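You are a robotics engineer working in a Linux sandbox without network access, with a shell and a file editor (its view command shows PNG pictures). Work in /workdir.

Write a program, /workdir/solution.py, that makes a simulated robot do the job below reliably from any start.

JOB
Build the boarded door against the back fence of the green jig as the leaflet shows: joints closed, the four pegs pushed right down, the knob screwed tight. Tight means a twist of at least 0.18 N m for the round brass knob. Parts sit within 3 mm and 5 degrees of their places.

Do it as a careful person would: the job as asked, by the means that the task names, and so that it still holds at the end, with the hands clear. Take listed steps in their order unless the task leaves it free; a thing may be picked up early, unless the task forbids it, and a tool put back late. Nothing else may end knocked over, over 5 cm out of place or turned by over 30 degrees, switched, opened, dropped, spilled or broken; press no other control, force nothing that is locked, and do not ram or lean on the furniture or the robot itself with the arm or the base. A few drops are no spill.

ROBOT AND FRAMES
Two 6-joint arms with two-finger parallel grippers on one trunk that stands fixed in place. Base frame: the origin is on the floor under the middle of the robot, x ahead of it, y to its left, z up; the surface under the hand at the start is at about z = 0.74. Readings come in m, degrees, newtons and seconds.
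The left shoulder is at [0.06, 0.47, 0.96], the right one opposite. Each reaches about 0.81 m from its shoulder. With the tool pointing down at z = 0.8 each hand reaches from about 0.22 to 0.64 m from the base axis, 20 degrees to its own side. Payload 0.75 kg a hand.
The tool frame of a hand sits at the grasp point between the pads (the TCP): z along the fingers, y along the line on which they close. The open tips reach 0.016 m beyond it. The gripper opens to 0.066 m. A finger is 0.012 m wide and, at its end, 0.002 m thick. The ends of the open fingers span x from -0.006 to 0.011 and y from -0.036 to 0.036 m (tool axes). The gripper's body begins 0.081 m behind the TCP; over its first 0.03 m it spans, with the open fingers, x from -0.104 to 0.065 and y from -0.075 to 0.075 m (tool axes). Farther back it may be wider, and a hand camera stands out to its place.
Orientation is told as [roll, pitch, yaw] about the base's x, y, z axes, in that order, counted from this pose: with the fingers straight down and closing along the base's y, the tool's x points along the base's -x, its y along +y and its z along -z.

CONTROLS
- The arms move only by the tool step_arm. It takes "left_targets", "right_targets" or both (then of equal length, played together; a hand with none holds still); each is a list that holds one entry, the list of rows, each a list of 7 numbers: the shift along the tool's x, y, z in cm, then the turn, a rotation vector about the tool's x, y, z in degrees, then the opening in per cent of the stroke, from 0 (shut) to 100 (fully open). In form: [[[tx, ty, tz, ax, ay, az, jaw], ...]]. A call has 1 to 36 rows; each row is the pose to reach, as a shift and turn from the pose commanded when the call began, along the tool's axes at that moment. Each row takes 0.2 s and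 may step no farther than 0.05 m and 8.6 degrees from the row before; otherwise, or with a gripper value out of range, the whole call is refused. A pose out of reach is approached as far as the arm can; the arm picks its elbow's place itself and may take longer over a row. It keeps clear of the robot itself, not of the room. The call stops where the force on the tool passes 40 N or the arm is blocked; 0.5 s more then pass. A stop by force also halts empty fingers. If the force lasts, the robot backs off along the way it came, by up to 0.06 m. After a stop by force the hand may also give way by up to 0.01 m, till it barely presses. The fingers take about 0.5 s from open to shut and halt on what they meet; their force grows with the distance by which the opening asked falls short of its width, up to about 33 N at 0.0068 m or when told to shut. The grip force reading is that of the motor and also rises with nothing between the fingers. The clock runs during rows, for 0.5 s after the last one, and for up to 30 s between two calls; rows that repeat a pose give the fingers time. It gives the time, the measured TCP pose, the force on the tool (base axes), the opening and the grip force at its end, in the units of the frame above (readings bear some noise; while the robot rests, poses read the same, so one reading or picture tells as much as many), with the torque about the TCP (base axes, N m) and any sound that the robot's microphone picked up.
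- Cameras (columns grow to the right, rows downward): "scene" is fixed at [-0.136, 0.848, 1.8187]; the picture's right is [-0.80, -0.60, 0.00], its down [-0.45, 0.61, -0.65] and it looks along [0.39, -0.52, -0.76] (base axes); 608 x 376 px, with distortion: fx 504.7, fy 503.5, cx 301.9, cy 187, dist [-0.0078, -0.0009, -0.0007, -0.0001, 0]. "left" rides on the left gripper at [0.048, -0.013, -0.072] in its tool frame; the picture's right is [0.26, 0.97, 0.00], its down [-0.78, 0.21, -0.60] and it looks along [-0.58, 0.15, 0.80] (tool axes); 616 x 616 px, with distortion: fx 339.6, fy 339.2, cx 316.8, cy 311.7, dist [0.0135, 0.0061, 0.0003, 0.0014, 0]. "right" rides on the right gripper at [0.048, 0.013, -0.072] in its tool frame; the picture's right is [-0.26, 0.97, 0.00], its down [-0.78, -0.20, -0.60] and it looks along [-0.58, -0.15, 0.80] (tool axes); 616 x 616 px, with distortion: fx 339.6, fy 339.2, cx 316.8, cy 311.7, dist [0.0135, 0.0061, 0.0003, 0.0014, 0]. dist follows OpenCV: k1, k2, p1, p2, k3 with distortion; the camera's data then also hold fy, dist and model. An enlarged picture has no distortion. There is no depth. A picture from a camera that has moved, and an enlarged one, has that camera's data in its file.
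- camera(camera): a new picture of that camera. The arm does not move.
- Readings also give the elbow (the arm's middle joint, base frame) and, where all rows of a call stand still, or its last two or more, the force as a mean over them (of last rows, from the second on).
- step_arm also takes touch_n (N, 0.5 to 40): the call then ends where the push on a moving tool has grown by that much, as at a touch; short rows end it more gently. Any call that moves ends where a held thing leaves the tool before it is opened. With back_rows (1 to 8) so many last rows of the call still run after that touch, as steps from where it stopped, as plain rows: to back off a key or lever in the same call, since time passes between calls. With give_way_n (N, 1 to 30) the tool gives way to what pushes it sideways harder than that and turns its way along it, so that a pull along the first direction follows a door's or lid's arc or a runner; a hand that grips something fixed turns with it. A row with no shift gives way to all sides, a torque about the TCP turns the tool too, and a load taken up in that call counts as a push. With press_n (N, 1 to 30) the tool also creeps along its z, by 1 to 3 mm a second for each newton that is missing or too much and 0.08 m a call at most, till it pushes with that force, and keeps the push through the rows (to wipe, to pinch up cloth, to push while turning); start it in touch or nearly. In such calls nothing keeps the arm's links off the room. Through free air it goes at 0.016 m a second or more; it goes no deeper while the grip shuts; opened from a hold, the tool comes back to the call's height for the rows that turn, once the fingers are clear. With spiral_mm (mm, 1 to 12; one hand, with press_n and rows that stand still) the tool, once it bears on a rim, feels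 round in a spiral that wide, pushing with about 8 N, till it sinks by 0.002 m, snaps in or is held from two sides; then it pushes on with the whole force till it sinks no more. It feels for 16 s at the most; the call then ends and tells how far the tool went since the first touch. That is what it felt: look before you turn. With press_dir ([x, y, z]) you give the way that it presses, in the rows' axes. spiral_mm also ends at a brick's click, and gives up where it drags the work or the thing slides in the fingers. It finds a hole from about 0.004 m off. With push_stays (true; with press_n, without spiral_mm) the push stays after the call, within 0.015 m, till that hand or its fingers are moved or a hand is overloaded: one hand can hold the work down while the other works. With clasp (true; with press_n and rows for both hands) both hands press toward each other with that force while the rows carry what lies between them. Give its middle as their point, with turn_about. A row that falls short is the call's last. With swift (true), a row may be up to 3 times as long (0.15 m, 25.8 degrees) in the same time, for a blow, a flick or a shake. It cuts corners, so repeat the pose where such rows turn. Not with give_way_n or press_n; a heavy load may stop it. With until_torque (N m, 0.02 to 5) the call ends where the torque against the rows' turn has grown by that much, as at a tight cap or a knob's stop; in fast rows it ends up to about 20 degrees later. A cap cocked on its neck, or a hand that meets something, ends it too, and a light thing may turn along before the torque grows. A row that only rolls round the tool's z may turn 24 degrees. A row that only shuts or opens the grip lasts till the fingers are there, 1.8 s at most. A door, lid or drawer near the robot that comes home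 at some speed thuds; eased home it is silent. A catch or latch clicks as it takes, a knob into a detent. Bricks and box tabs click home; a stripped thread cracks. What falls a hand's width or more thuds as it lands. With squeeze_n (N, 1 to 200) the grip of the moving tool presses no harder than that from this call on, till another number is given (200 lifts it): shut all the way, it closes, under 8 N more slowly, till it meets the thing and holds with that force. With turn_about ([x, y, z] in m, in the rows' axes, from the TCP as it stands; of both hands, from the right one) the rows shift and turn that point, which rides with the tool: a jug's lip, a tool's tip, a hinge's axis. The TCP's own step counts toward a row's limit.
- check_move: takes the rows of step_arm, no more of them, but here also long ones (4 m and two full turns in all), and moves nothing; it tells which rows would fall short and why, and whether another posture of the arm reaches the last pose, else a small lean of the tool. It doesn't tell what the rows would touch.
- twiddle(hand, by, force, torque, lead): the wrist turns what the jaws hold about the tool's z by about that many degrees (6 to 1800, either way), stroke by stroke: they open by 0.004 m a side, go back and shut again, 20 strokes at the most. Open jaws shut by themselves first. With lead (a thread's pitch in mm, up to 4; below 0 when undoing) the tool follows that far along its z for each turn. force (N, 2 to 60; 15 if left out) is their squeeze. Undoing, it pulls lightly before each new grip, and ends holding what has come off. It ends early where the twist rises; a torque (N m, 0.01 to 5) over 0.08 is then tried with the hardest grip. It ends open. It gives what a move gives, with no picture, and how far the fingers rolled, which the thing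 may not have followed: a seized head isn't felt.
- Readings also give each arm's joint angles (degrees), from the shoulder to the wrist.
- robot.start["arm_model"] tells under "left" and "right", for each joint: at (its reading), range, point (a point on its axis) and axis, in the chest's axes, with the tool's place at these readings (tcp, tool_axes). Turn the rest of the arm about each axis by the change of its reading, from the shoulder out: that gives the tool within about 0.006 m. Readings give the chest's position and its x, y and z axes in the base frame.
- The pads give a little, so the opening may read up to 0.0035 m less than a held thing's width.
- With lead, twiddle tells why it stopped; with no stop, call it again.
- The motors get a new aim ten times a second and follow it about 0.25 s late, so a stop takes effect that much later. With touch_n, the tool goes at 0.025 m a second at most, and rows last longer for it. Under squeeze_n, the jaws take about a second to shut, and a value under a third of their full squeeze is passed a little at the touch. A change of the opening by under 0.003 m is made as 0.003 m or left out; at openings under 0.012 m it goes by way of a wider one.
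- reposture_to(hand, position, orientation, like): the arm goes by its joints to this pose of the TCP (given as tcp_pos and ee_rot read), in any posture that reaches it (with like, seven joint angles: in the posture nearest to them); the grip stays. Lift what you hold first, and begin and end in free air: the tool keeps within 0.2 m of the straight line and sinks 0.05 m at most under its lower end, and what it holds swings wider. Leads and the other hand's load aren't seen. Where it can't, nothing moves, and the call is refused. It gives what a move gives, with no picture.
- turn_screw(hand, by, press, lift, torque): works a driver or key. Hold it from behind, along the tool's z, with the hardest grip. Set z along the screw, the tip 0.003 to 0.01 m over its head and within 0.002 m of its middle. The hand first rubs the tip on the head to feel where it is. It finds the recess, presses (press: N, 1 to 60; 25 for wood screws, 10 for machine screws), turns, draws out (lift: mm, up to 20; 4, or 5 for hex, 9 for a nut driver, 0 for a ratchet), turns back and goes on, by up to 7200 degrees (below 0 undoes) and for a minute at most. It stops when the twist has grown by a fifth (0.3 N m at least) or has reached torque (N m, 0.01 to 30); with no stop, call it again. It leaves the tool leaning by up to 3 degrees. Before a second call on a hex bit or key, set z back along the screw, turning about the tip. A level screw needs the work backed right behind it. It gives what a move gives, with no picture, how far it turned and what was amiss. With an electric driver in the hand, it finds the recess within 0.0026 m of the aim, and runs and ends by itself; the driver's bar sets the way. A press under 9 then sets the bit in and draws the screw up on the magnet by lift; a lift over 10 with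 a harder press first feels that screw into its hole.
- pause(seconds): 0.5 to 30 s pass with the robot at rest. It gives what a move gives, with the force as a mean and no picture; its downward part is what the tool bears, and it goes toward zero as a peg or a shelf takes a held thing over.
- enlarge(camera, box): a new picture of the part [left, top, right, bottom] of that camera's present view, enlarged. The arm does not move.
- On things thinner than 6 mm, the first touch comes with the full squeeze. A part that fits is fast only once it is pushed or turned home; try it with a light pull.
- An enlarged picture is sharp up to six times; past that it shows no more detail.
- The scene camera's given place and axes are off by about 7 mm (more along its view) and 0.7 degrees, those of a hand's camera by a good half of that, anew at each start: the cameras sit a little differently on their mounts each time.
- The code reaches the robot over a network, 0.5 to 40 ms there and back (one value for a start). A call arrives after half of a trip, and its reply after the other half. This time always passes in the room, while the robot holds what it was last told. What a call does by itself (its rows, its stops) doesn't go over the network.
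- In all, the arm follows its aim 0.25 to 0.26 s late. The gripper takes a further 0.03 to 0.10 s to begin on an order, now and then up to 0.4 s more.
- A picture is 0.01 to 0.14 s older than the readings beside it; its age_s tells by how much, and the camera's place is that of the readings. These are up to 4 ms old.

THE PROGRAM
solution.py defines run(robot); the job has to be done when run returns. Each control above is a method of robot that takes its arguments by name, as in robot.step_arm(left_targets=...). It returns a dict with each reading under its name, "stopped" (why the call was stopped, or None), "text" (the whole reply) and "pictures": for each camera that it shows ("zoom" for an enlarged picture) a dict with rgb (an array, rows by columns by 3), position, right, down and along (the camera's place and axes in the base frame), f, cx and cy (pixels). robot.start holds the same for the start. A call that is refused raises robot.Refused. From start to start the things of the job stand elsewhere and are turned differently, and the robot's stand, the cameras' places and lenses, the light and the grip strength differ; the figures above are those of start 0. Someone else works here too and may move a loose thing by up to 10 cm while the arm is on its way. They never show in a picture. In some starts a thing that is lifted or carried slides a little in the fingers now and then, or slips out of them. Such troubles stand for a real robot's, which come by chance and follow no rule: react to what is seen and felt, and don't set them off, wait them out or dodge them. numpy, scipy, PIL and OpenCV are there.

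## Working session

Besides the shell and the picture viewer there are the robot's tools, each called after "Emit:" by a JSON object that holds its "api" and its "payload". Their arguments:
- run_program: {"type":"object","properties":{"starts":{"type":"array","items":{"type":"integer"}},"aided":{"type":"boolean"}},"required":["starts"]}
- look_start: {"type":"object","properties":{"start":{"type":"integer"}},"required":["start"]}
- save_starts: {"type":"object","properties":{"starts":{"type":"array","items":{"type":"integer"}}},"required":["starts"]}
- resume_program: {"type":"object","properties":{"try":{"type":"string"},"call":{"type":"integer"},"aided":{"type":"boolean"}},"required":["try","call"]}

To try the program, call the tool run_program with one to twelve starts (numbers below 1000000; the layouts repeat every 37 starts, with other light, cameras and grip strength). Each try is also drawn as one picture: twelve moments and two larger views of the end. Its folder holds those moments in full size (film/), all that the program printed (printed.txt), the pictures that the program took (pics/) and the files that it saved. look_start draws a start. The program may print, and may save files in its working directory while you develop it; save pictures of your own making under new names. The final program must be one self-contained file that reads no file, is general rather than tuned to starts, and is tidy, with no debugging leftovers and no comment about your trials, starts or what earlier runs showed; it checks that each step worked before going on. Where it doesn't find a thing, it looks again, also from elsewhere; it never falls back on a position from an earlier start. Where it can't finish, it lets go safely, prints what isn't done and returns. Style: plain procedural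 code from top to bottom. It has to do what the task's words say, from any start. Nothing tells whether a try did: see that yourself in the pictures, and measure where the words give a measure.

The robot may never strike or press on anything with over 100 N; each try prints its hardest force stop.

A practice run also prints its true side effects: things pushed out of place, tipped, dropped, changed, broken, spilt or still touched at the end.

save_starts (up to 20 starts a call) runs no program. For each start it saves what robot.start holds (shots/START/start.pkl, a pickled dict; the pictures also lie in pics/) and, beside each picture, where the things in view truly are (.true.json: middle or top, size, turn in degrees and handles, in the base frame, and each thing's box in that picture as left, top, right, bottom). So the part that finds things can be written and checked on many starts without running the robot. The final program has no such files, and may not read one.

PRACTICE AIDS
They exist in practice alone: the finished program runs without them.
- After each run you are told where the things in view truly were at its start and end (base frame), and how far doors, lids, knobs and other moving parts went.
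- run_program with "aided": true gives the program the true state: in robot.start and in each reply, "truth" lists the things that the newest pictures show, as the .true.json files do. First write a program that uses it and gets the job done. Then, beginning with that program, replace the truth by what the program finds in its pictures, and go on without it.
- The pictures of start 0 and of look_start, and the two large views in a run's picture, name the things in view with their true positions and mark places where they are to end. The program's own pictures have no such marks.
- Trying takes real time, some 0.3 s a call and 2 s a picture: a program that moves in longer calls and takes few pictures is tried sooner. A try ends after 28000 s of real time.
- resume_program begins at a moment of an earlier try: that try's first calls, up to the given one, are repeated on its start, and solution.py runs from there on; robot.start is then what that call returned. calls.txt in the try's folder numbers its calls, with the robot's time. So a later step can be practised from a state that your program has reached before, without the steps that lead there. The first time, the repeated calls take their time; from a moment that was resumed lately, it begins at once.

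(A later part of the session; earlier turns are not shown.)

```bash
cd /workdir; cat src/10_geom.py src/20_shapes.py src/30_filter.py
```

```text
"""Builds the boarded door in the green jig.

Everything is seen with the two hand cameras.  Edge models of the things are
fitted to the pictures, and one Kalman filter holds the poses of the things
together with the errors of the arms.  Lengths are in metres and angles in
radians, except in the drawings of the parts, which are in millimetres.
"""
import cv2
import numpy as np
from scipy.spatial.transform import Rotation

MM = 1e-3
DEG = np.pi / 180
HANDS = ('left', 'right')
SIDE = {'left': 1, 'right': -1}
TABLE = 0.740
PLATE = TABLE + 12 * MM
UP = np.array([0.0, 0.0, 1.0])
RANDOM = np.random.default_rng(0)


class Trouble(Exception):
    """A step that could not be done."""


# ---------------------------------------------------------------- geometry

def rx(a):
    c, s = np.cos(a), np.sin(a)
    return np.array([[1, 0, 0], [0, c, -s], [0, s, c]])


def ry(a):
    c, s = np.cos(a), np.sin(a)
    return np.array([[c, 0, s], [0, 1, 0], [-s, 0, c]])


def rz(a):
    c, s = np.cos(a), np.sin(a)
    return np.array([[c, -s, 0], [s, c, 0], [0, 0, 1]])


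def frame(position=(0, 0, 0), axes=np.eye(3)):
    pose = np.eye(4)
    pose[:3, :3], pose[:3, 3] = axes, position
    return pose


def inverse(pose):
    return frame(-pose[:3, :3].T @ pose[:3, 3], pose[:3, :3].T)


def apply(pose, points):
    return np.asarray(points) @ pose[:3, :3].T + pose[:3, 3]


def shifted(pose, shift):
    return frame(pose[:3, 3] + shift, pose[:3, :3])


def twist(step):
    """The pose given by a shift and a rotation vector."""
    return frame(step[:3], Rotation.from_rotvec(step[3:]).as_matrix())


def untwist(pose):
    return np.r_[pose[:3, 3], Rotation.from_matrix(pose[:3, :3]).as_rotvec()]


def unit(vector):
    return vector / (np.linalg.norm(vector, axis=-1, keepdims=True) + 1e-12)


def wrap(angle):
    return (angle + np.pi) % (2 * np.pi) - np.pi


def heading(pose):
    return np.arctan2(pose[1, 0], pose[0, 0])


def turn_between(start, end):
    """The shortest rotation that takes one unit vector to another."""
    normal = np.cross(start, end)
    angle = np.arctan2(np.linalg.norm(normal), start @ end)
    return Rotation.from_rotvec(angle * unit(normal)).as_matrix()


def pointing(point, axis):
    """The pose with that z axis and a level y axis."""
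    return frame(point, rz(np.arctan2(axis[1], axis[0])) @ ry(np.arccos(min(1, axis[2]))))


def spread(shift_mm, turn_deg):
    """Standard deviations of a pose, each given for all axes or for each."""
    return np.r_[np.ones(3) * shift_mm * MM, np.ones(3) * turn_deg * DEG]


def lying(shift_mm, turn_deg):
    """Standard deviations for a thing that lies flat on a known surface."""
    return spread(np.array([shift_mm, shift_mm, 0.1]), np.array([0.05, 0.05, turn_deg]))


# -------------------------------------------------------------- kinematics

SHOULDER = {hand: np.array([0.06, 0.47 * SIDE[hand], 0.96]) for hand in HANDS}
ELBOW = np.array([0.05955, 0, 0.3])
UPPER_ARM, FOREARM, WRIST = np.linalg.norm(ELBOW), 0.3, 0.1997
ELBOW_BEND = np.arctan2(ELBOW[0], ELBOW[2])
JOINT_LOW = np.array([-150, -90, 30, -100, 12, -170]) * DEG
JOINT_HIGH = np.array([150, 67, 165, 100, 122, 170]) * DEG
STROKE = 66 * MM
DOWN = np.diag([-1.0, 1.0, -1.0])


def forward(hand, q):
    axes = rz(q[0]) @ ry(q[1])
    point = SHOULDER[hand] + axes @ ELBOW
    axes = axes @ ry(q[2])
    point = point + FOREARM * axes[:, 2]
    axes = axes @ rz(q[3]) @ ry(q[4]) @ rz(q[5])
    return frame(point + WRIST * axes[:, 2], axes)


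def joints(hand, pose):
    """Joint angles for a pose; the arm is straight for one out of reach."""
    wrist = pose[:3, 3] - WRIST * pose[:3, 2] - SHOULDER[hand]
    reach = np.linalg.norm(wrist)
    squares = UPPER_ARM ** 2 - FOREARM ** 2 + reach ** 2
    lift = np.arccos(min(1, squares / (2 * UPPER_ARM * reach)))
    fold = np.arcsin(min(1, UPPER_ARM * np.sin(lift) / FOREARM))
    q0 = np.arctan2(wrist[1], wrist[0])
    q1 = np.arctan2(np.hypot(*wrist[:2]), wrist[2]) - lift - ELBOW_BEND
    q2 = lift + fold + ELBOW_BEND
    rest = (rz(q0) @ ry(q1 + q2)).T @ pose[:3, :3]
    return np.array([q0, q1, q2, np.arctan2(rest[1, 2], rest[0, 2]),
                     np.arccos(np.clip(rest[2, 2], -1, 1)),
                     np.arctan2(rest[2, 1], -rest[2, 0])])


def read_pose(reply, hand):
    turn = Rotation.from_euler('xyz', reply[hand + '_ee_rot'], degrees=True)
    return frame(reply[hand + '_tcp_pos'], turn.as_matrix() @ DOWN)


# --------------------------------------------------- drawings of the things
# A part has its origin under its middle and its length along x.  Mortises and
# grooves are on its +y side.

def rect(x0, x1, y0, y1):
    return [(x0, y0), (x1, y0), (x1, y1), (x0, y1)]


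def circle(x, y, radius, count=16):
    turns = np.arange(count) * 2 * np.pi / count
    return [(x + radius * np.cos(a), y + radius * np.sin(a)) for a in turns]


def prism(outline, bottom, top, colour=None):
    """A convex solid: the normals and offsets of its faces, and its corners."""
    corners = np.array(outline, float)
    sides = np.roll(corners, -1, 0) - corners
    normals = unit(np.c_[sides[:, 1], -sides[:, 0], np.zeros(len(sides))])
    normals *= np.sign(normals[0, :2] @ (corners[0] - corners.mean(0)))
    offsets = np.r_[(normals[:, :2] * corners).sum(1), top, -bottom]
    return dict(normals=np.r_[normals, [UP, -UP]], offsets=offsets * MM, colour=colour,
                corners=np.array([(*corner, z) for z in (top, bottom) for corner in corners]) * MM)


def path(outline, z):
    return [((*a, z), (*b, z)) for a, b in zip(outline, outline[1:])]


def loop(outline, z):
    return path(outline + outline[:1], z)


def posts(outline, bottom, top):
    return [((*corner, bottom), (*corner, top)) for corner in outline]


def block(outline, bottom, top):
    return (loop(outline, bottom) + loop(outline, top)
            + posts(outline, bottom, top))


def lathe(profile):
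    """Points on a convex turned body, given as (radius, height) pairs."""
    return MM * np.array([(*point, z) for radius, z in profile
                          for point in circle(0, 0, radius, 48)])


def along_lines(lines, pitch):
    """Evenly spaced points on straight lines, and the lines' directions."""
    points, ways = [np.zeros((0, 3))], [np.zeros((0, 3))]
    for start, end in np.array(lines, float):
        count = max(1, round(np.linalg.norm(end - start) / pitch))
        shares = (np.arange(count)[:, None] + 0.5) / count
        points.append(start + shares * (end - start))
        ways.append(np.tile(unit(end - start), (count, 1)))
    return np.vstack(points) * MM, np.vstack(ways)


def drawing(colour, size, solids, lines, turned=(), pitch=3):
    points, ways = along_lines(lines, pitch)
    return dict(colour=colour, size=np.array(size) * MM, solids=solids,
                points=points, ways=ways, turned=list(turned))


def draw_stile(studded):
    body = rect(-130, 130, -20, 20)
    lines = block(body, 0, 20)
    for x in (-110, 110):
        lines += loop(circle(x, 5, 4.9), 20)
        mouth = [(a, 20, z) for a, z in rect(x - 13, x + 13, 5.5, 14.5)]
        lines += list(zip(mouth, mouth[1:] + mouth[:1]))
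    stud = [lathe([(3, 20), (3, 34), (2, 35)])] if studded else []
    return drawing('wood', (260, 40, 20), [prism(body, 0, 20)], lines, stud)


def draw_rail():
    body = rect(-60, 60, -20, 20)
    solids = [prism(body, 0, 20)]
    lines = loop(body, 0) + loop(body, 20) + posts(body[:2], 0, 20)
    lines += path(body[2:], 6.3) + path(body[2:], 13.7)
    for end in (-1, 1):
        tenon = [(end * x, y) for x, y in ((60, -12), (87, -12), (90, -9),
                                           (90, 9), (87, 12), (60, 12))]
        solids.append(prism(tenon, 6.7, 13.3))
        lines += loop(tenon, 13.3) + path(tenon, 6.7)
        lines += loop(circle(end * 75, 0, 5), 13.3)
    return drawing('wood', (180, 40, 20), solids, lines)


def draw_board(colour):
    body = [(-89.4, -17.5), (-87, -20), (87, -20), (89.4, -17.5)]
    body += [(-x, -y) for x, y in body]
    top = rect(-89.4, 89.4, -17.7, 17.7)
    lines = loop(body, 0) + path(body[1:3], 13.8) + path(body[5:7], 13.8)
    lines += path(top[1:3], 16) + path([top[3], top[0]], 16)
    for end in (-1, 1):
        lines += path([(end * 89.4, -20), (end * 96.2, -20)], 11.3)
        lines += path([(end * 89.4, 20), (end * 96.2, 20)], 11.3)
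        for z in (7, 13):
            lines += path([(end * 96.2, -17), (end * 96.2, 17)], z)
    solids = [prism(body, 0, 13.8), prism(top, 0, 16), prism(rect(-96.2, 96.2, -17, 17), 7, 13),
              prism(rect(-96.2, 96.2, -20, 20), 8.7, 11.3)]
    return drawing(colour, (192, 40, 16), solids, lines)


def draw_jig():
    """The origin is on the plate, at the middle of the back fence's face."""
    plate, back = rect(-265, 19.5, -152, 152), rect(0, 19.5, -152, 152)
    solids = [prism(plate, -12, 0), prism(back, 0, 14.6, 'fence')]
    lines = block(plate, -12, 0) + loop(back, 14.6) + posts(back, 0, 14.6)
    lines += path([(0, -131), (0, 131)], 0)
    for side in (-1, 1):
        fence = [(x, side * y) for x, y in ((0, 130.8), (-120, 130.8), (-140.3, 136.2),
                                            (-140.3, 151.5), (0, 151.5))]
        solids.append(prism(fence, 0, 7.7, 'fence'))
        lines += path(fence, 7.7) + path(fence[:4], 0) + posts(fence[2:4], 0, 7.7)
    return drawing('green', (285, 304, 15), solids, lines, pitch=4)


def draw_stand(length, width, posts_at=()):
    body = rect(-length / 2, length / 2, -width / 2, width / 2)
    solids = [prism(body, 0, 18)] + [prism(circle(x, 0, 7.5), 18, 25.8, 'wood') for x in posts_at]
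    return drawing('green', (length, width, 18), solids, block(body, 0, 18))


def draw_leaflet():
    """A sheet that leans back by 27 degrees; the origin is under its lower edge."""
    wedge = prism(rect(0, 193, -210, 210), 0, 265)
    wedge['normals'] = np.r_[wedge['normals'], [(-0.891, 0, 0.454)]]
    wedge['offsets'] = np.r_[wedge['offsets'], 0]
    wedge['corners'][:4, 0] = 135 * MM
    lines = path([(190, -210), (0, -210), (0, 210), (190, 210)], 0)
    lines += [((0, y, 0), (135, y, 265)) for y in (-210, 210)]
    return drawing('warm', (193, 420, 265), [wedge], lines, pitch=6)


# The corners of a finger at its tip and 40 mm behind it, in the tool's axes.
FINGER_TIP = MM * np.array([(-1.34, 0.17, 16), (8.29, 0.17, 16),
                            (8.29, 1.97, 16), (-1.34, 1.97, 16)])
FINGER_ROOT = MM * np.array([(-15.3, 3.94, -24), (17.5, 4.32, -24),
                             (16.59, 18.84, -24), (-15.3, 12, -24)])


def finger(opening, side, share):
    """The section of a finger at that share of the way from tip to root."""
    corners = FINGER_TIP + share * (FINGER_ROOT - FINGER_TIP)
    return (corners + [0, 0.49 * opening, 0]) * [1, side, 1]


PEGS = ('peg 1', 'peg 2', 'peg 3', 'peg 4')
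PEG = drawing('dark', (10, 10, 36), [prism(circle(0, 0, 4.6, 8), 4, 35)], [],
              [lathe([(3.3, 0), (5, 4.6), (5, 35.2), (4.2, 36)])])
ROSE = drawing('brass', (32, 32, 5), [prism(circle(0, 0, 15.7), 0, 5)], loop(circle(0, 0, 3.3), 5),
               [lathe([(16, 0), (16, 5)])], pitch=1.5)
KNOB = drawing('brass', (28, 28, 30),
               [prism(circle(0, 0, 7.7), 0, 17), prism(circle(0, 0, 13.7), 17, 26.7)], [],
               [lathe([(8, 0), (8, 17)]), lathe([(14, 17), (14, 26.7), (12, 28.3), (8, 29.2), (3, 30.2)])])
SHAPES = {
    'jig': draw_jig(),
    'plain stile': draw_stile(False), 'studded stile': draw_stile(True),
    'left rail': draw_rail(), 'right rail': draw_rail(), 'dark board': draw_board('dark'),
    'leaflet': draw_leaflet(),
    'first pale board': draw_board('pale'), 'last pale board': draw_board('pale'),
    'peg block': draw_stand(136, 40), 'knob block': draw_stand(116, 48, (-30, 30)),
    'knob': KNOB, 'rose': ROSE, **{name: PEG for name in PEGS},
}


# -------------------------------------------------------- the Kalman filter
# The state comes in slots of six numbers.  An arm has four: the offsets of its
# joints, of its base and of its camera, and a flex that changes as it moves.
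# A thing has one: its offset from the pose at which it was last anchored.

SLOTS = 8 + len(SHAPES)
FLEX = spread(0.8, 0.22)
state = np.zeros(6 * SLOTS)
covariance = np.zeros((6 * SLOTS, 6 * SLOTS))
arms, things, slots = {}, {}, {}


def slot(key):
    first = 6 * slots.setdefault(key, len(slots))
    return slice(first, first + 6)


def reset_slot(key, deviations):
    part = slot(key)
    state[part] = covariance[part] = covariance[:, part] = 0
    covariance[part, part] = np.diag(deviations ** 2)


def loosen(key, deviations):
    covariance[slot(key), slot(key)] += np.diag(deviations ** 2)


def start_arm(hand, reply):
    seen = reply['pictures'][hand]
    u, _, v = np.linalg.svd(np.c_[seen['right'], seen['down'], seen['along']])
    tool = read_pose(reply, hand)
    arms[hand] = dict(q=joints(hand, tool), flexed_at=joints(hand, tool),
                      mount=inverse(tool) @ frame(seen['position'], u @ v),
                      opening=reply[hand + '_opening'], jaw=STROKE, table=np.zeros(3))
    reset_slot((hand, 'joints'), np.array([1.3, 1, 1.4, 3, 2.2, 2.6]) * DEG)
    reset_slot((hand, 'base'), spread(np.array([6, 3, 3]), 0.1))
    reset_slot((hand, 'camera'), spread(4, 0.4))
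    reset_slot((hand, 'flex'), FLEX)


def let_flex(hand):
    """Forget as much of the flex as the arm's travel since then warrants."""
    arm, part = arms[hand], slot((hand, 'flex'))
    travel = np.linalg.norm((arm['q'] - arm['flexed_at']) * [1, 1, 1, .5, .5, .3])
    keep = np.exp(-travel / (50 * DEG))
    arm['flexed_at'] = arm['q']
    state[part] *= keep
    covariance[part] *= keep
    covariance[:, part] *= keep
    loosen((hand, 'flex'), FLEX * np.sqrt(1 - keep ** 2))


def tool_pose(hand, q=None):
    """Where the tool truly is when the joints read q."""
    q = arms[hand]['q'] if q is None else q
    return (twist(state[slot((hand, 'base'))])
            @ forward(hand, q + state[slot((hand, 'joints'))])
            @ twist(state[slot((hand, 'flex'))]))


def readings_for(hand, pose):
    """What the joints read when the tool truly is at this pose."""
    bare = (inverse(twist(state[slot((hand, 'base'))])) @ pose
            @ inverse(twist(state[slot((hand, 'flex'))])))
    return joints(hand, bare) - state[slot((hand, 'joints'))]


def mount(hand):
    return arms[hand]['mount'] @ twist(state[slot((hand, 'camera'))])


def camera_of(view):
    return tool_pose(view['hand'], view['q']) @ mount(view['hand'])


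def anchor(name, pose, deviations, held_by=None):
    """Say where a thing is; a held one rides with the tool from now on."""
    if held_by:
        pose = inverse(tool_pose(held_by)) @ pose
    things[name] = dict(pose=pose, held_by=held_by)
    reset_slot(name, deviations)


def fasten(name, pose, deviations, base):
    """Say where a thing is on another one, whose error it shares."""
    anchor(name, pose, deviations)
    offset, part, other = inverse(pose_of(base)) @ pose, slot(name), slot(base)
    carried = linearise(lambda: pose_of(base) @ offset, [base])[:, other]
    covariance[part] += carried @ covariance[other]
    covariance[:, part] += covariance[:, other] @ carried.T


def pose_of(name):
    thing = things[name]
    pose = thing['pose'] @ twist(state[slot(name)])
    return tool_pose(thing['held_by']) @ pose if thing['held_by'] else pose


def linearise(function, keys):
    """The Jacobian of a pose that depends on these slots of the state."""
    pose, jacobian = function(), np.zeros((6, len(state)))
    for key in keys:
        for i in range(slot(key).start, slot(key).stop):
            state[i] += 1e-6
            jacobian[:, i] = untwist(inverse(pose) @ function()) / 1e-6
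            state[i] -= 1e-6
    return jacobian


def absorb(jacobian, information, pull):
    """Update the filter with a measured pose, given in information form."""
    shared = covariance @ jacobian.T
    gain = shared @ np.linalg.inv(np.eye(len(pull)) + information @ jacobian @ shared)
    state[:] += gain @ pull
    covariance[:] -= gain @ information @ shared.T
    covariance[:] = (covariance + covariance.T) / 2
```

```bash
cd /workdir; cat src/40_vision.py src/50_motion.py
```

```text
# ------------------------------------------------------------------ pictures

TABLE_SPOTS = np.array([(x, y, TABLE) for x in np.arange(0.3, 0.72, 0.02)
                        for y in np.arange(-0.5, 0.51, 0.02)])


def hull_points(points):
    """Indices of the points, in camera axes, that make up their silhouette."""
    flat = points[:, :2] / np.maximum(points[:, 2:], 2 * MM)
    return cv2.convexHull(flat.astype(np.float32), returnPoints=False).ravel()


def project(view, points):
    depth = np.maximum(points[..., 2:], 2 * MM)
    return points[..., :2] / depth * view['focal'] + view['centre']


def rays_through(view, pixels):
    return np.c_[(pixels - view['centre']) / view['focal'], np.ones(len(pixels))]


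def lookup(image, pixels):
    """The image's values at these pixels; zero outside it."""
    flat = pixels.reshape(-1, 2).astype(np.float32)
    flat = np.resize(flat, (len(flat) // 1024 + 1, 1024, 2))
    values = cv2.remap(image, flat, None, cv2.INTER_LINEAR)
    values = values.reshape(-1, *image.shape[2:])[:pixels.size // 2]
    return values.reshape(*pixels.shape[:-1], *image.shape[2:])


def make_view(hand, picture):
    """A picture without distortion, with its gradients and its edges."""
    focal = np.array([picture['f'], picture.get('fy', picture['f'])])
    centre = np.array([picture['cx'], picture['cy']])
    lens = np.array([[focal[0], 0, centre[0]], [0, focal[1], centre[1]], [0, 0, 1]])
    size = picture['rgb'].shape[1::-1]
    maps = cv2.initUndistortRectifyMap(lens, np.array(picture.get('dist', [0.0] * 5)),
                                       None, lens, size, cv2.CV_32FC1)
    rgb = cv2.remap(picture['rgb'].astype(np.float32), *maps, cv2.INTER_CUBIC,
                    borderMode=cv2.BORDER_REPLICATE)
    rgb = cv2.GaussianBlur(rgb, (0, 0), 0.8)
    view = dict(hand=hand, q=arms[hand]['q'], opening=arms[hand]['opening'],
                focal=focal, centre=centre, rgb=rgb,
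                dx=cv2.Sobel(rgb, cv2.CV_32F, 1, 0) / 8,
                dy=cv2.Sobel(rgb, cv2.CV_32F, 0, 1) / 8)
    strongest = (view['dx'] ** 2 + view['dy'] ** 2).argmax(2)[..., None]
    dx, dy = (np.take_along_axis(view[key], strongest, 2)[..., 0] for key in ('dx', 'dy'))
    edges = cv2.Canny((16 * dx).astype(np.int16), (16 * dy).astype(np.int16),
                      30, 60, L2gradient=True) > 0
    slant = np.arctan2(dy, dx)
    view['distance'] = np.stack([
        np.minimum(255, 4 * cv2.distanceTransform(
            np.uint8(~(edges & (np.abs(np.sin(slant - k * np.pi / 8)) < 0.33))),
            cv2.DIST_L2, 3)) for k in range(8)]).astype(np.uint8)
    mask_fingers(view)
    sort_colours(view)
    return view


def ramp(values, low, high):
    return np.clip((values - low) / (high - low), 0, 1)


def table_colour(view):
    """The logarithms of the table's colour, which is the bluest one on the table."""
    arm = arms[view['hand']]
    spots = apply(inverse(camera_of(view)), TABLE_SPOTS)
    spots = spots[(lookup(view['clear'], project(view, spots)) > 0.9) & (spots[:, 2] > 0.05)]
    spots = spots[cast(spots, scene_in(view, things))[0] > 1]
    if len(spots) < 25:
        return arm['table'] - arm['table'].mean() + np.log(150)
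    logs = np.log(lookup(view['rgb'], project(view, spots)).clip(0, 255) + 3)
    warmth = logs[:, :2].mean(1) - logs[:, 2]
    arm['table'] = np.median(logs[warmth < np.percentile(warmth, 15) + 0.07], 0)
    return arm['table']


def sort_colours(view):
    """Say for each pixel, from 0 to 255, how green, wooden, dark, pale and brassy it is."""
    level = view['rgb'].clip(0, 255)
    logs = np.log(level + 3) - table_colour(view).astype(np.float32)
    red, yellow, light = logs[..., 0] - logs[..., 1], logs[..., 1] - logs[..., 2], logs.mean(2)
    lit = ramp(level.max(2), 12, 24)
    green = ramp(yellow - red, 0.14, 0.26) * ramp(red, -0.04, -0.1) * lit
    dark = (ramp(red, 0.12, 0.22) * ramp(light, -0.15, -0.3) * lit
            * np.maximum(ramp(yellow - red, 0.16, 0.08), ramp(light, -1, -1.4)))
    wood = ramp(yellow, 0.17, 0.27) * ramp(red, -0.04, 0.02) * (1 - dark)
    pale = ramp(light.clip(-0.3, 0.25) + 1.5 * (red + yellow), 0.12, 0.3) * ramp(light, -0.4, -0.1)
    pale = np.maximum(pale, ramp(level[..., 0], 246, 253)) * (1 - wood) * (1 - green)
    brass = ramp(yellow - 2 * red, 0.07, 0.19) * ramp(red, 0, 0.06) * ramp(yellow, 0.25, 0.4) * lit
    brass = np.maximum(brass, pale * cv2.morphologyEx(brass, cv2.MORPH_CLOSE, np.ones((15, 15))))
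    shares = dict(green=green, dark=dark, wood=wood, pale=pale, brass=brass, warm=np.maximum(wood + dark, pale))
    view.update({colour: np.uint8(255 * share.clip(0, 1)) for colour, share in shares.items()})


def mask_fingers(view):
    clear = np.zeros(view['rgb'].shape[:2], np.uint8)
    clear[7:-7, 7:-7] = 1
    for side in (-1, 1):
        corners = np.vstack([finger(view['opening'], side, share) for share in (0, 1.75)])
        corners = apply(inverse(mount(view['hand'])), corners)
        outline = project(view, corners[hull_points(corners)])
        cv2.fillConvexPoly(clear, outline.round().astype(np.int32), 0)
    view['clear'] = cv2.erode(clear, np.ones((7, 7), np.uint8))


def cast(rays, scene):
    """At what multiple of each ray the scene is met, and the colour there."""
    nearest, colours = np.full(len(rays), np.inf), np.full(len(rays), 'table')
    for shape, pose in scene:
        eye, ways = inverse(pose)[:3, 3], rays @ pose[:3, :3]
        for solid in shape['solids']:
            slope = ways @ solid['normals'].T + 1e-12
            meet = (solid['offsets'] - 0.2 * MM - solid['normals'] @ eye) / slope
            enter = np.where(slope < 0, meet, 0).max(1)
            hit = enter < np.minimum(nearest, np.where(slope > 0, meet, np.inf).min(1))
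            nearest[hit], colours[hit] = enter[hit], solid['colour'] or shape['colour']
    return nearest, colours


def outline_of(shape, pose):
    """Edge points and their directions, for a shape at a pose in camera axes."""
    points, ways = [shape['points']], [shape['ways']]
    for body in shape['turned']:
        ring = body[hull_points(apply(pose, body))] / MM
        more = along_lines(list(zip(ring, np.roll(ring, -1, 0))), 1.5)
        points.append(more[0])
        ways.append(more[1])
    return np.vstack(points), np.vstack(ways)


def visible_edges(view, shape, pose, scene):
    """Edge points in view, with their pixels, normals and pixel Jacobians."""
    points, ways = outline_of(shape, pose)
    seen = apply(pose, points)
    pixels = project(view, seen)
    tangents = project(view, apply(pose, points + MM * ways)) - pixels
    keep = (seen[:, 2] > 20 * MM) & (lookup(view['clear'], pixels) > 0.9)
    keep &= np.linalg.norm(tangents, axis=1) * seen[:, 2] > 0.25 * MM * view['focal'][0]
    keep[keep] = cast(seen[keep], scene)[0] > 1
    points, pixels, tangents = points[keep], pixels[keep], unit(tangents[keep])
    flow = np.stack([project(view, apply(pose @ twist(step), points)) - pixels
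                     for step in 1e-5 * np.eye(6)], -1) / 1e-5
    return points, pixels, tangents @ [[0, 1], [-1, 0]], flow


def nearest_edges(view, pixels, normals, reach):
    """How far along each normal the picture has an edge, and how clear it is."""
    steps = np.arange(-reach - 0.5, reach + 0.6, 0.5)
    probes = pixels[:, None] + steps[:, None] * normals[:, None]
    slope = 0
    for aside in (-1.5, 0, 1.5):
        at = probes + aside * normals[:, None] @ [[0, 1], [-1, 0]]
        slope = slope + (lookup(view['dx'], at) * normals[:, None, :1]
                         + lookup(view['dy'], at) * normals[:, None, 1:]) / 3
    slope = np.linalg.norm(slope, axis=2)
    before, peak, after = slope[:, :-2], slope[:, 1:-1], slope[:, 2:]
    merit = np.sqrt(peak) * np.exp(-1.4 * (steps[1:-1] / reach) ** 2)
    merit *= (peak >= before) & (peak > after) & (peak > 1.8)
    best = np.arange(len(pixels)), merit.argmax(1)
    before, peak, after = before[best], peak[best], after[best]
    fine = 0.25 * (before - after) / np.minimum(before - 2 * peak + after, -1e-6)
    return steps[1:-1][best[1]] + fine.clip(-1, 1), np.minimum(peak / 6, 1) * (merit[best] > 0)


def agreement(view, shape, pose, scene, changes, blur, most):
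    """How well edges and colours agree with the view, for each change of pose."""
    points, pixels, normals, _ = visible_edges(view, shape, pose, scene)
    if len(points) < 6:
        return np.zeros(len(changes))
    some = RANDOM.permutation(len(points))[:most]
    points, pixels, normals = points[some], pixels[some], normals[some]
    aside = normals * RANDOM.uniform(2, 2 + 2 * blur, (len(points), 1))
    depth = np.tile(apply(pose, points)[:, 2:], (2, 1))
    probes = rays_through(view, np.r_[pixels + aside, pixels - aside]) * depth
    colours = cast(probes, scene)[1]
    expected = np.where(colours == shape['colour'], 1.0, -1.0) * bool(shape['solids'])
    expected[(colours == 'fence') & (shape['colour'] != 'green')] = 0
    points = np.r_[points, apply(inverse(pose), probes)]
    turns = pose[:3, :3] @ Rotation.from_rotvec(changes[:, 3:]).as_matrix()
    seen = points @ turns.transpose(0, 2, 1) + apply(pose, changes[:, :3])[:, None]
    u, v = (project(view, seen) + 0.5).clip(0, len(view['clear']) - 1).astype(int).T
    clear, count = view['clear'][v, u], len(pixels)
    slants = np.round(np.arctan2(normals[:, 1], normals[:, 0]) * 8 / np.pi).astype(int) % 8
    distance = view['distance'][slants[:, None], v[:count], u[:count]] / 4
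    edges = (1 / (1 + (distance / blur) ** 2) - 0.4) * clear[:count]
    paint = (view[shape['colour']][v[count:], u[count:]] / 255 - 0.5) * clear[count:]
    return (edges.sum(0) + expected @ paint) / most


def moved(items, step):
    return [(shape, pose @ twist(part)) for (shape, pose), part in zip(items, step.reshape(-1, 6))]


def rough_fit(view, items, prior, others):
    """The offsets of the items, within the prior, that agree best with the view."""
    root = np.linalg.cholesky(prior + 1e-14 * np.eye(len(prior)))
    doubts = np.concatenate([
        np.linalg.norm(visible_edges(view, *item, items + others)[3] @ rows, axis=(1, 2))
        for item, rows in zip(items, np.split(root, len(items)))])
    best = np.zeros(len(prior))
    if len(doubts) < 12:
        return best
    blur, tries = 0.3 * doubts.mean(), 1.2 * RANDOM.normal(size=(2000, len(prior)))
    for _ in range(int(np.clip(4 + 3 * np.log2(blur + 0.1), 2, 14))):
        now = moved(items, root @ best)
        changes = np.split((tries - best) @ root.T, len(items), 1)
        merit = np.mean([agreement(view, *item, now + others, change, max(blur, 1.0),
                                   max(50, 160 // len(items)))
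                         for item, change in zip(now, changes)], 0)
        elite = tries[np.argsort(0.002 * (tries ** 2).sum(1) / len(items) - merit)[:25]]
        best, blur = elite[0], 0.7 * blur
        scatter = RANDOM.normal(size=(480, 25)) @ (elite - elite.mean(0)) / 5
        scatter *= RANDOM.uniform(0.2, 1.3, (480, 1))
        scatter[np.arange(0, 480, 4), RANDOM.integers(len(prior), size=120)] += RANDOM.normal(0, 0.6, 120)
        tries = np.r_[elite, np.repeat(elite[:12], 40, 0) + scatter]
    return root @ best


def share_found(view, shape, pose, scene):
    """The share of a shape's edges that the view shows, with stress on its worst direction."""
    points, pixels, normals, flow = visible_edges(view, shape, pose, scene)
    miss, clearness = nearest_edges(view, pixels, normals, 1.5)
    found, depth = (np.abs(miss) < 0.9) & (clearness > 0), apply(pose, points)[:, 2:]
    one, other = (cast(rays_through(view, pixels + aside * normals) * depth, scene)[1] for aside in (-2.5, 2.5))
    plain = (one == other) | (np.isin(one, ['wood', 'fence']) & np.isin(other, ['wood', 'fence']))
    due = np.where(plain & ~found & bool(shape['solids']), 0.3, 1)
    telling = np.einsum('ni,nij->nj', normals, flow)[:, :2] ** 2
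    telling /= (flow[:, :, :3] ** 2).sum(1).max(1, keepdims=True)
    return (found.sum() / max(due.sum(), 15) + np.min((found @ telling + 3.2) / (due @ telling + 4))) / 2


def fine_fit(view, items, prior, others, step):
    """Gauss-Newton fit of the edges; says which share of each item's were found."""
    size = len(prior)
    for reach in (4, 3, 2.5, 2, 1.5, 1.5):
        now, slopes, misses, weights = moved(items, step), [], [], []
        for i, item in enumerate(now):
            _, pixels, normals, flow = visible_edges(view, *item, now + others)
            miss, clearness = nearest_edges(view, pixels, normals, reach)
            slopes.append(np.zeros((len(miss), size)))
            slopes[i][:, 6 * i:6 * i + 6] = np.einsum('ni,nij->nj', normals, flow)
            misses.append(miss + slopes[i] @ step)
            weights.append(clearness * 40 / max(40, len(miss)) / 0.5 ** 2)
        slope, miss = np.vstack(slopes), np.concatenate(misses)
        for _ in range(3):
            weight = np.concatenate(weights) / (1 + ((miss - slope @ step) / (0.3 * reach)) ** 2)
            information, pull = slope.T @ (slope * weight[:, None]), slope.T @ (weight * miss)
            step = np.linalg.solve(np.eye(size) + prior @ information, prior @ pull)
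    now = moved(items, step)
    found = [share_found(view, *item, now + others) for item in now]
    return dict(step=step, found=np.array(found), information=information, pull=pull,
                surprise=step @ np.linalg.solve(prior + 1e-14 * np.eye(size), step))


def scene_in(view, names):
    """These things, with their poses in the axes of the view's camera."""
    to_camera = inverse(camera_of(view))
    return [(SHAPES[name], to_camera @ pose_of(name)) for name in names]


def in_sight(view, name):
    """How many of a thing's edge points the view should show."""
    return len(visible_edges(view, *scene_in(view, [name])[0], scene_in(view, things))[0])


def measure(view, names):
    """Fit known things to a view together, without touching the filter."""
    hand, jacobians = view['hand'], []
    for name in names:
        keys = [name, (hand, 'camera')]
        keys += [(arm, key) for key in ('joints', 'base', 'flex')
                 for arm in {hand, things[name]['held_by'] or hand}]
        jacobians.append(linearise(lambda: scene_in(view, [name])[0][1], keys))
    jacobian = np.vstack(jacobians)
    prior = jacobian @ covariance @ jacobian.T
    items = scene_in(view, names)
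    others = scene_in(view, [name for name in things if name not in names])
    step = rough_fit(view, items, prior, others)
    return dict(fine_fit(view, items, prior, others, step), jacobian=jacobian)


def track(view, names, enough=0.6):
    """Correct the filter by a view; gives those of the things that were seen."""
    names = [name for name in names if name in things and in_sight(view, name) >= 20]
    while names:
        fit = measure(view, names)
        if fit['found'].min() >= enough and fit['surprise'] < 30 + 10 * len(names):
            absorb(fit['jacobian'], fit['information'], fit['pull'])
            break
        del names[fit['found'].argmin()]
    return names


def track_best(view, name, options, enough=0.6):
    """Track a thing from the best of several poses with their doubts; None is its present pose."""
    before, results = (state.copy(), covariance.copy(), things[name]), []
    for rank, (pose, doubt) in enumerate(options):
        loosen(name, doubt) if pose is None else anchor(name, pose, doubt)
        if in_sight(view, name) >= 20:
            fit = measure(view, [name])
            if fit['found'][0] >= enough and fit['surprise'] < 40:
                absorb(fit['jacobian'], fit['information'], fit['pull'])
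                results.append((fit['found'][0] - 0.04 * min(rank, 2) - 0.003 * fit['surprise'],
                                state.copy(), covariance.copy(), things[name]))
        state[:], covariance[:], things[name] = before
        if results and results[-1][0] > 0.85:
            break
    if results:
        _, state[:], covariance[:], things[name] = max(results, key=lambda result: result[0])
    return bool(results)


def track_loose(view, name):
    """Track a thing that lies flat, but may have shifted or turned."""
    return track_best(view, name, [(None, lying(*doubt)) for doubt in ((1.5, 1), (5, 4), (14, 9))])


def fit_fingers(view):
    """Find how the camera sits on the hand from the fingers' silhouettes."""
    hand = view['hand']
    pose, lines = inverse(mount(hand)), []
    jacobian = linearise(lambda: inverse(mount(hand)), [(hand, 'camera')])
    for side in (-1, 1):
        corners = np.vstack([finger(view['opening'], side, share) for share in (0, 0.6)])
        ring = list(hull_points(apply(pose, corners)))
        lines += [corners[[a, b]] / MM for a, b in zip(ring, ring[1:] + ring[:1]) if min(a, b) < 4]
    items = [(drawing('dark', (0, 0, 0), [], lines, pitch=1), pose)]
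    whole = dict(view, clear=np.ones_like(view['clear']))
    prior = jacobian @ covariance @ jacobian.T
    fit = fine_fit(whole, items, prior, [], rough_fit(whole, items, prior, []))
    if fit['found'][0] > 0.75:
        absorb(jacobian, fit['information'], fit['pull'])
        mask_fingers(view)
    return fit['found'][0] > 0.75


# -------------------------------------------------------------------- motion
# A joint comes to rest off its aim, by its sag and, against the way it last
# went, by its friction.  Aims allow for that, and each move improves the figures.

JOINT_SLACK = np.array([0.04, 0.04, 0.06, 0.1, 0.1, 0.25]) * DEG
STIFFNESS = np.array([72, 200, 200, 60, 100, 12])
GLANCE = ('hand', 'q', 'focal', 'centre', 'clear', 'green', 'dark', 'wood', 'pale', 'brass', 'warm')
link, glances, bumps = {}, [], []


def call(control, **arguments):
    """Use one of the robot's controls and take in its readings."""
    try:
        reply = getattr(link['robot'], control)(**arguments)
    except link['robot'].Refused as refusal:
        raise Trouble('%s was refused: %s' % (control, refusal)) from None
    for hand in HANDS:
        if hand + '_ee_rot' in reply:
            arms[hand].update(q=joints(hand, read_pose(reply, hand)),
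                              opening=reply[hand + '_opening'],
                              force=np.array(reply[hand + '_contact_force']),
                              moment=np.array(reply[hand + '_moment']))
    return reply


def lag(hand, q, ways):
    """How far from their aims the joints rest after going these ways (0: still)."""
    pose = forward(hand, q)
    out = np.hypot(*(pose[:2, 3] - SHOULDER[hand][:2]))
    lean = pose[:2, 2] @ [np.cos(q[0]), np.sin(q[0])]
    sag = np.array([0, 2.35 * out, 0.55, 0, 0.5 * lean, 0]) * DEG
    friction = np.array([0.28, 1.5 * out, 0.48, 0.13, 0.2, 0.36]) * DEG
    learnt = arms[hand]['learnt']
    return sag + learnt[0] - ways * (friction + learnt[1])


def bend(hand, q, force):
    """How far the joints give under that force at the tool."""
    moves = [forward(hand, q + step)[:3, 3] - forward(hand, q)[:3, 3] for step in 1e-6 * np.eye(6)]
    return np.dot(moves, force) / 1e-6 / STIFFNESS


def play(hand, steps):
    """Play rows of shifts and turns from the present aim."""
    arm = arms[hand]
    targets = [[*map(float, step / spread(10, 1)), float(100 * arm['jaw'] / STROKE)] for step in steps]
    stopped = call('step_arm', squeeze_n=arm['squeeze'], **{hand + '_targets': [targets]})['stopped']
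    if stopped:
        arm['aim'] = arm['q']
        raise Trouble('the %s arm stopped: %s' % (hand, stopped))


def send(hand, aims):
    """Play a list of joint aims."""
    poses = [forward(hand, q) for q in [arms[hand]['aim']] + aims]
    rows = poses[:1]
    for start, end in zip(poses, poses[1:]):
        step = untwist(inverse(start) @ end)
        count = 1 + int(max(np.linalg.norm(step[:3]) / 0.048, np.linalg.norm(step[3:]) / (8.3 * DEG)))
        rows += [start @ twist(step * k / count) for k in range(1, count + 1)]
    for first in range(0, len(rows) - 1, 20):
        play(hand, [untwist(inverse(rows[first]) @ pose) for pose in rows[first + 1:first + 21]])
    arms[hand]['aim'] = aims[-1]


def roll_to(hand, angle, pace=22 * DEG):
    """Turn the wrist's last joint alone."""
    arm = arms[hand]
    turn = angle - arm['aim'][5]
    count = 1 + int(abs(turn) / pace)
    play(hand, [np.r_[np.zeros(5), turn * k / count] for k in range(1, count + 1)])
    arm['aim'] = np.r_[arm['aim'][:5], angle]


def eased(length, pace):
    """Shares of a way of that length, in steps that start softly and end slowly."""
    steps = [min(0.7 * MM, length)]
    while sum(steps) < length:
        steps.insert(0, min(2.3 * steps[0], pace, 0.6 * (length - sum(steps)) + 0.3 * pace))
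    return np.cumsum(steps) / sum(steps)


def way_to(hand, goal, pace, level=1.0, detour=lambda pose, share: pose):
    """Readings along a line to a true pose; at full level a held thing does not tip."""
    first, last, start, path = arms[hand]['q'], readings_for(hand, goal), tool_pose(hand), []
    length = max(np.linalg.norm(goal[:3, 3] - start[:3, 3]), 0.25 * np.abs(last - first).max())
    for share in eased(length + 1e-6, pace):
        q = first + share * (last - first)
        axes, between = tool_pose(hand, q)[:3, :3], start + share * (goal - start)
        upright = unit(axes @ between[2, :3])
        axes = turn_between(upright, unit(upright + level * (UP - upright))) @ axes
        path.append(q + wrap(readings_for(hand, detour(frame(between[:3, 3], axes), share)) - q))
    return path


def follow(hand, path, force=np.zeros(3)):
    """Lead the joints along a path of readings, allowing for their lag and a load."""
    arm, aims = arms[hand], []
    arm['ways'], turned_at = np.zeros(6), arm['q']
    arm['learnt'] *= np.exp(-np.abs(path[-1] - arm['q'])[:3].max() / (30 * DEG))
    for i, q in enumerate(path):
        going = np.abs(q - turned_at) > JOINT_SLACK
        arm['ways'] = np.where(going, np.sign(q - turned_at), arm['ways'])
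        turned_at = np.where(going, q, turned_at)
        aims.append(q - lag(hand, q, arm['ways'])
                    + bend(hand, q, force) * min(1, (i + 1) / min(3, len(path))))
    send(hand, aims)


def glide(hand, goal, pace, force=np.zeros(3)):
    """Move the tool in a straight line, ready to push with that force."""
    follow(hand, way_to(hand, goal, pace), force)


def learn(hand):
    """Improve the sag and friction of those joints that have just moved freely."""
    arm = arms[hand]
    miss = arm['q'] - arm['aim'] - lag(hand, arm['q'], arm['ways'])
    if np.abs(miss).max() < 2 * DEG:
        arm['learnt'] += miss.clip(-DEG, DEG) * [0.3 * arm['ways'] ** 2, -0.12 * arm['ways']]


def off_by(hand, pose):
    """How far the tool is from a pose, a degree counting as a millimetre."""
    miss = untwist(inverse(pose) @ tool_pose(hand))
    return max(np.linalg.norm(miss[:3]), np.linalg.norm(miss[3:]) / DEG * MM)


def go(hand, goal, within=1.0, pace=35 * MM):
    """Move the tool through free air until it is that near a pose, asking less with each try."""
    for count in range(6):
        glide(hand, goal, pace)
        if off_by(hand, goal) > 8 * MM and np.linalg.norm(arms[hand]['force']) > 18:
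            bumps.append(tool_pose(hand)[:2, 3])
            raise Trouble('something is in the way of the %s hand' % hand)
        learn(hand)
        if off_by(hand, goal) < within * (1 + 0.2 * count):
            break


def set_jaws(hand, opening):
    if abs(opening - arms[hand]['jaw']) > 0.5 * MM:
        arms[hand]['jaw'] = opening
        send(hand, [arms[hand]['aim']] * 2)


def rest_pose(hand):
    return frame([0.30, 0.46 * SIDE[hand], 1.0], DOWN)


def wake(hand):
    """Bring an arm to rest by its joints, which also tells where it is aimed."""
    pose = rest_pose(hand)
    call('reposture_to', hand=hand, position=list(map(float, pose[:3, 3])), orientation=[0, 0, 0])
    arms[hand].update(aim=joints(hand, pose), learnt=np.zeros((2, 6)), squeeze=200)


def look(hand):
    picture = call('camera', camera=hand)['pictures'][hand]
    let_flex(hand)
    view = make_view(hand, picture)
    if view['opening'] > 60 * MM:
        fit_fingers(view)
        arms[hand]['window'] = {key: view[key] for key in ('clear', 'focal', 'centre')}
    glances[:] = glances[-59:] + [{key: view[key] for key in GLANCE}]
    return view
```

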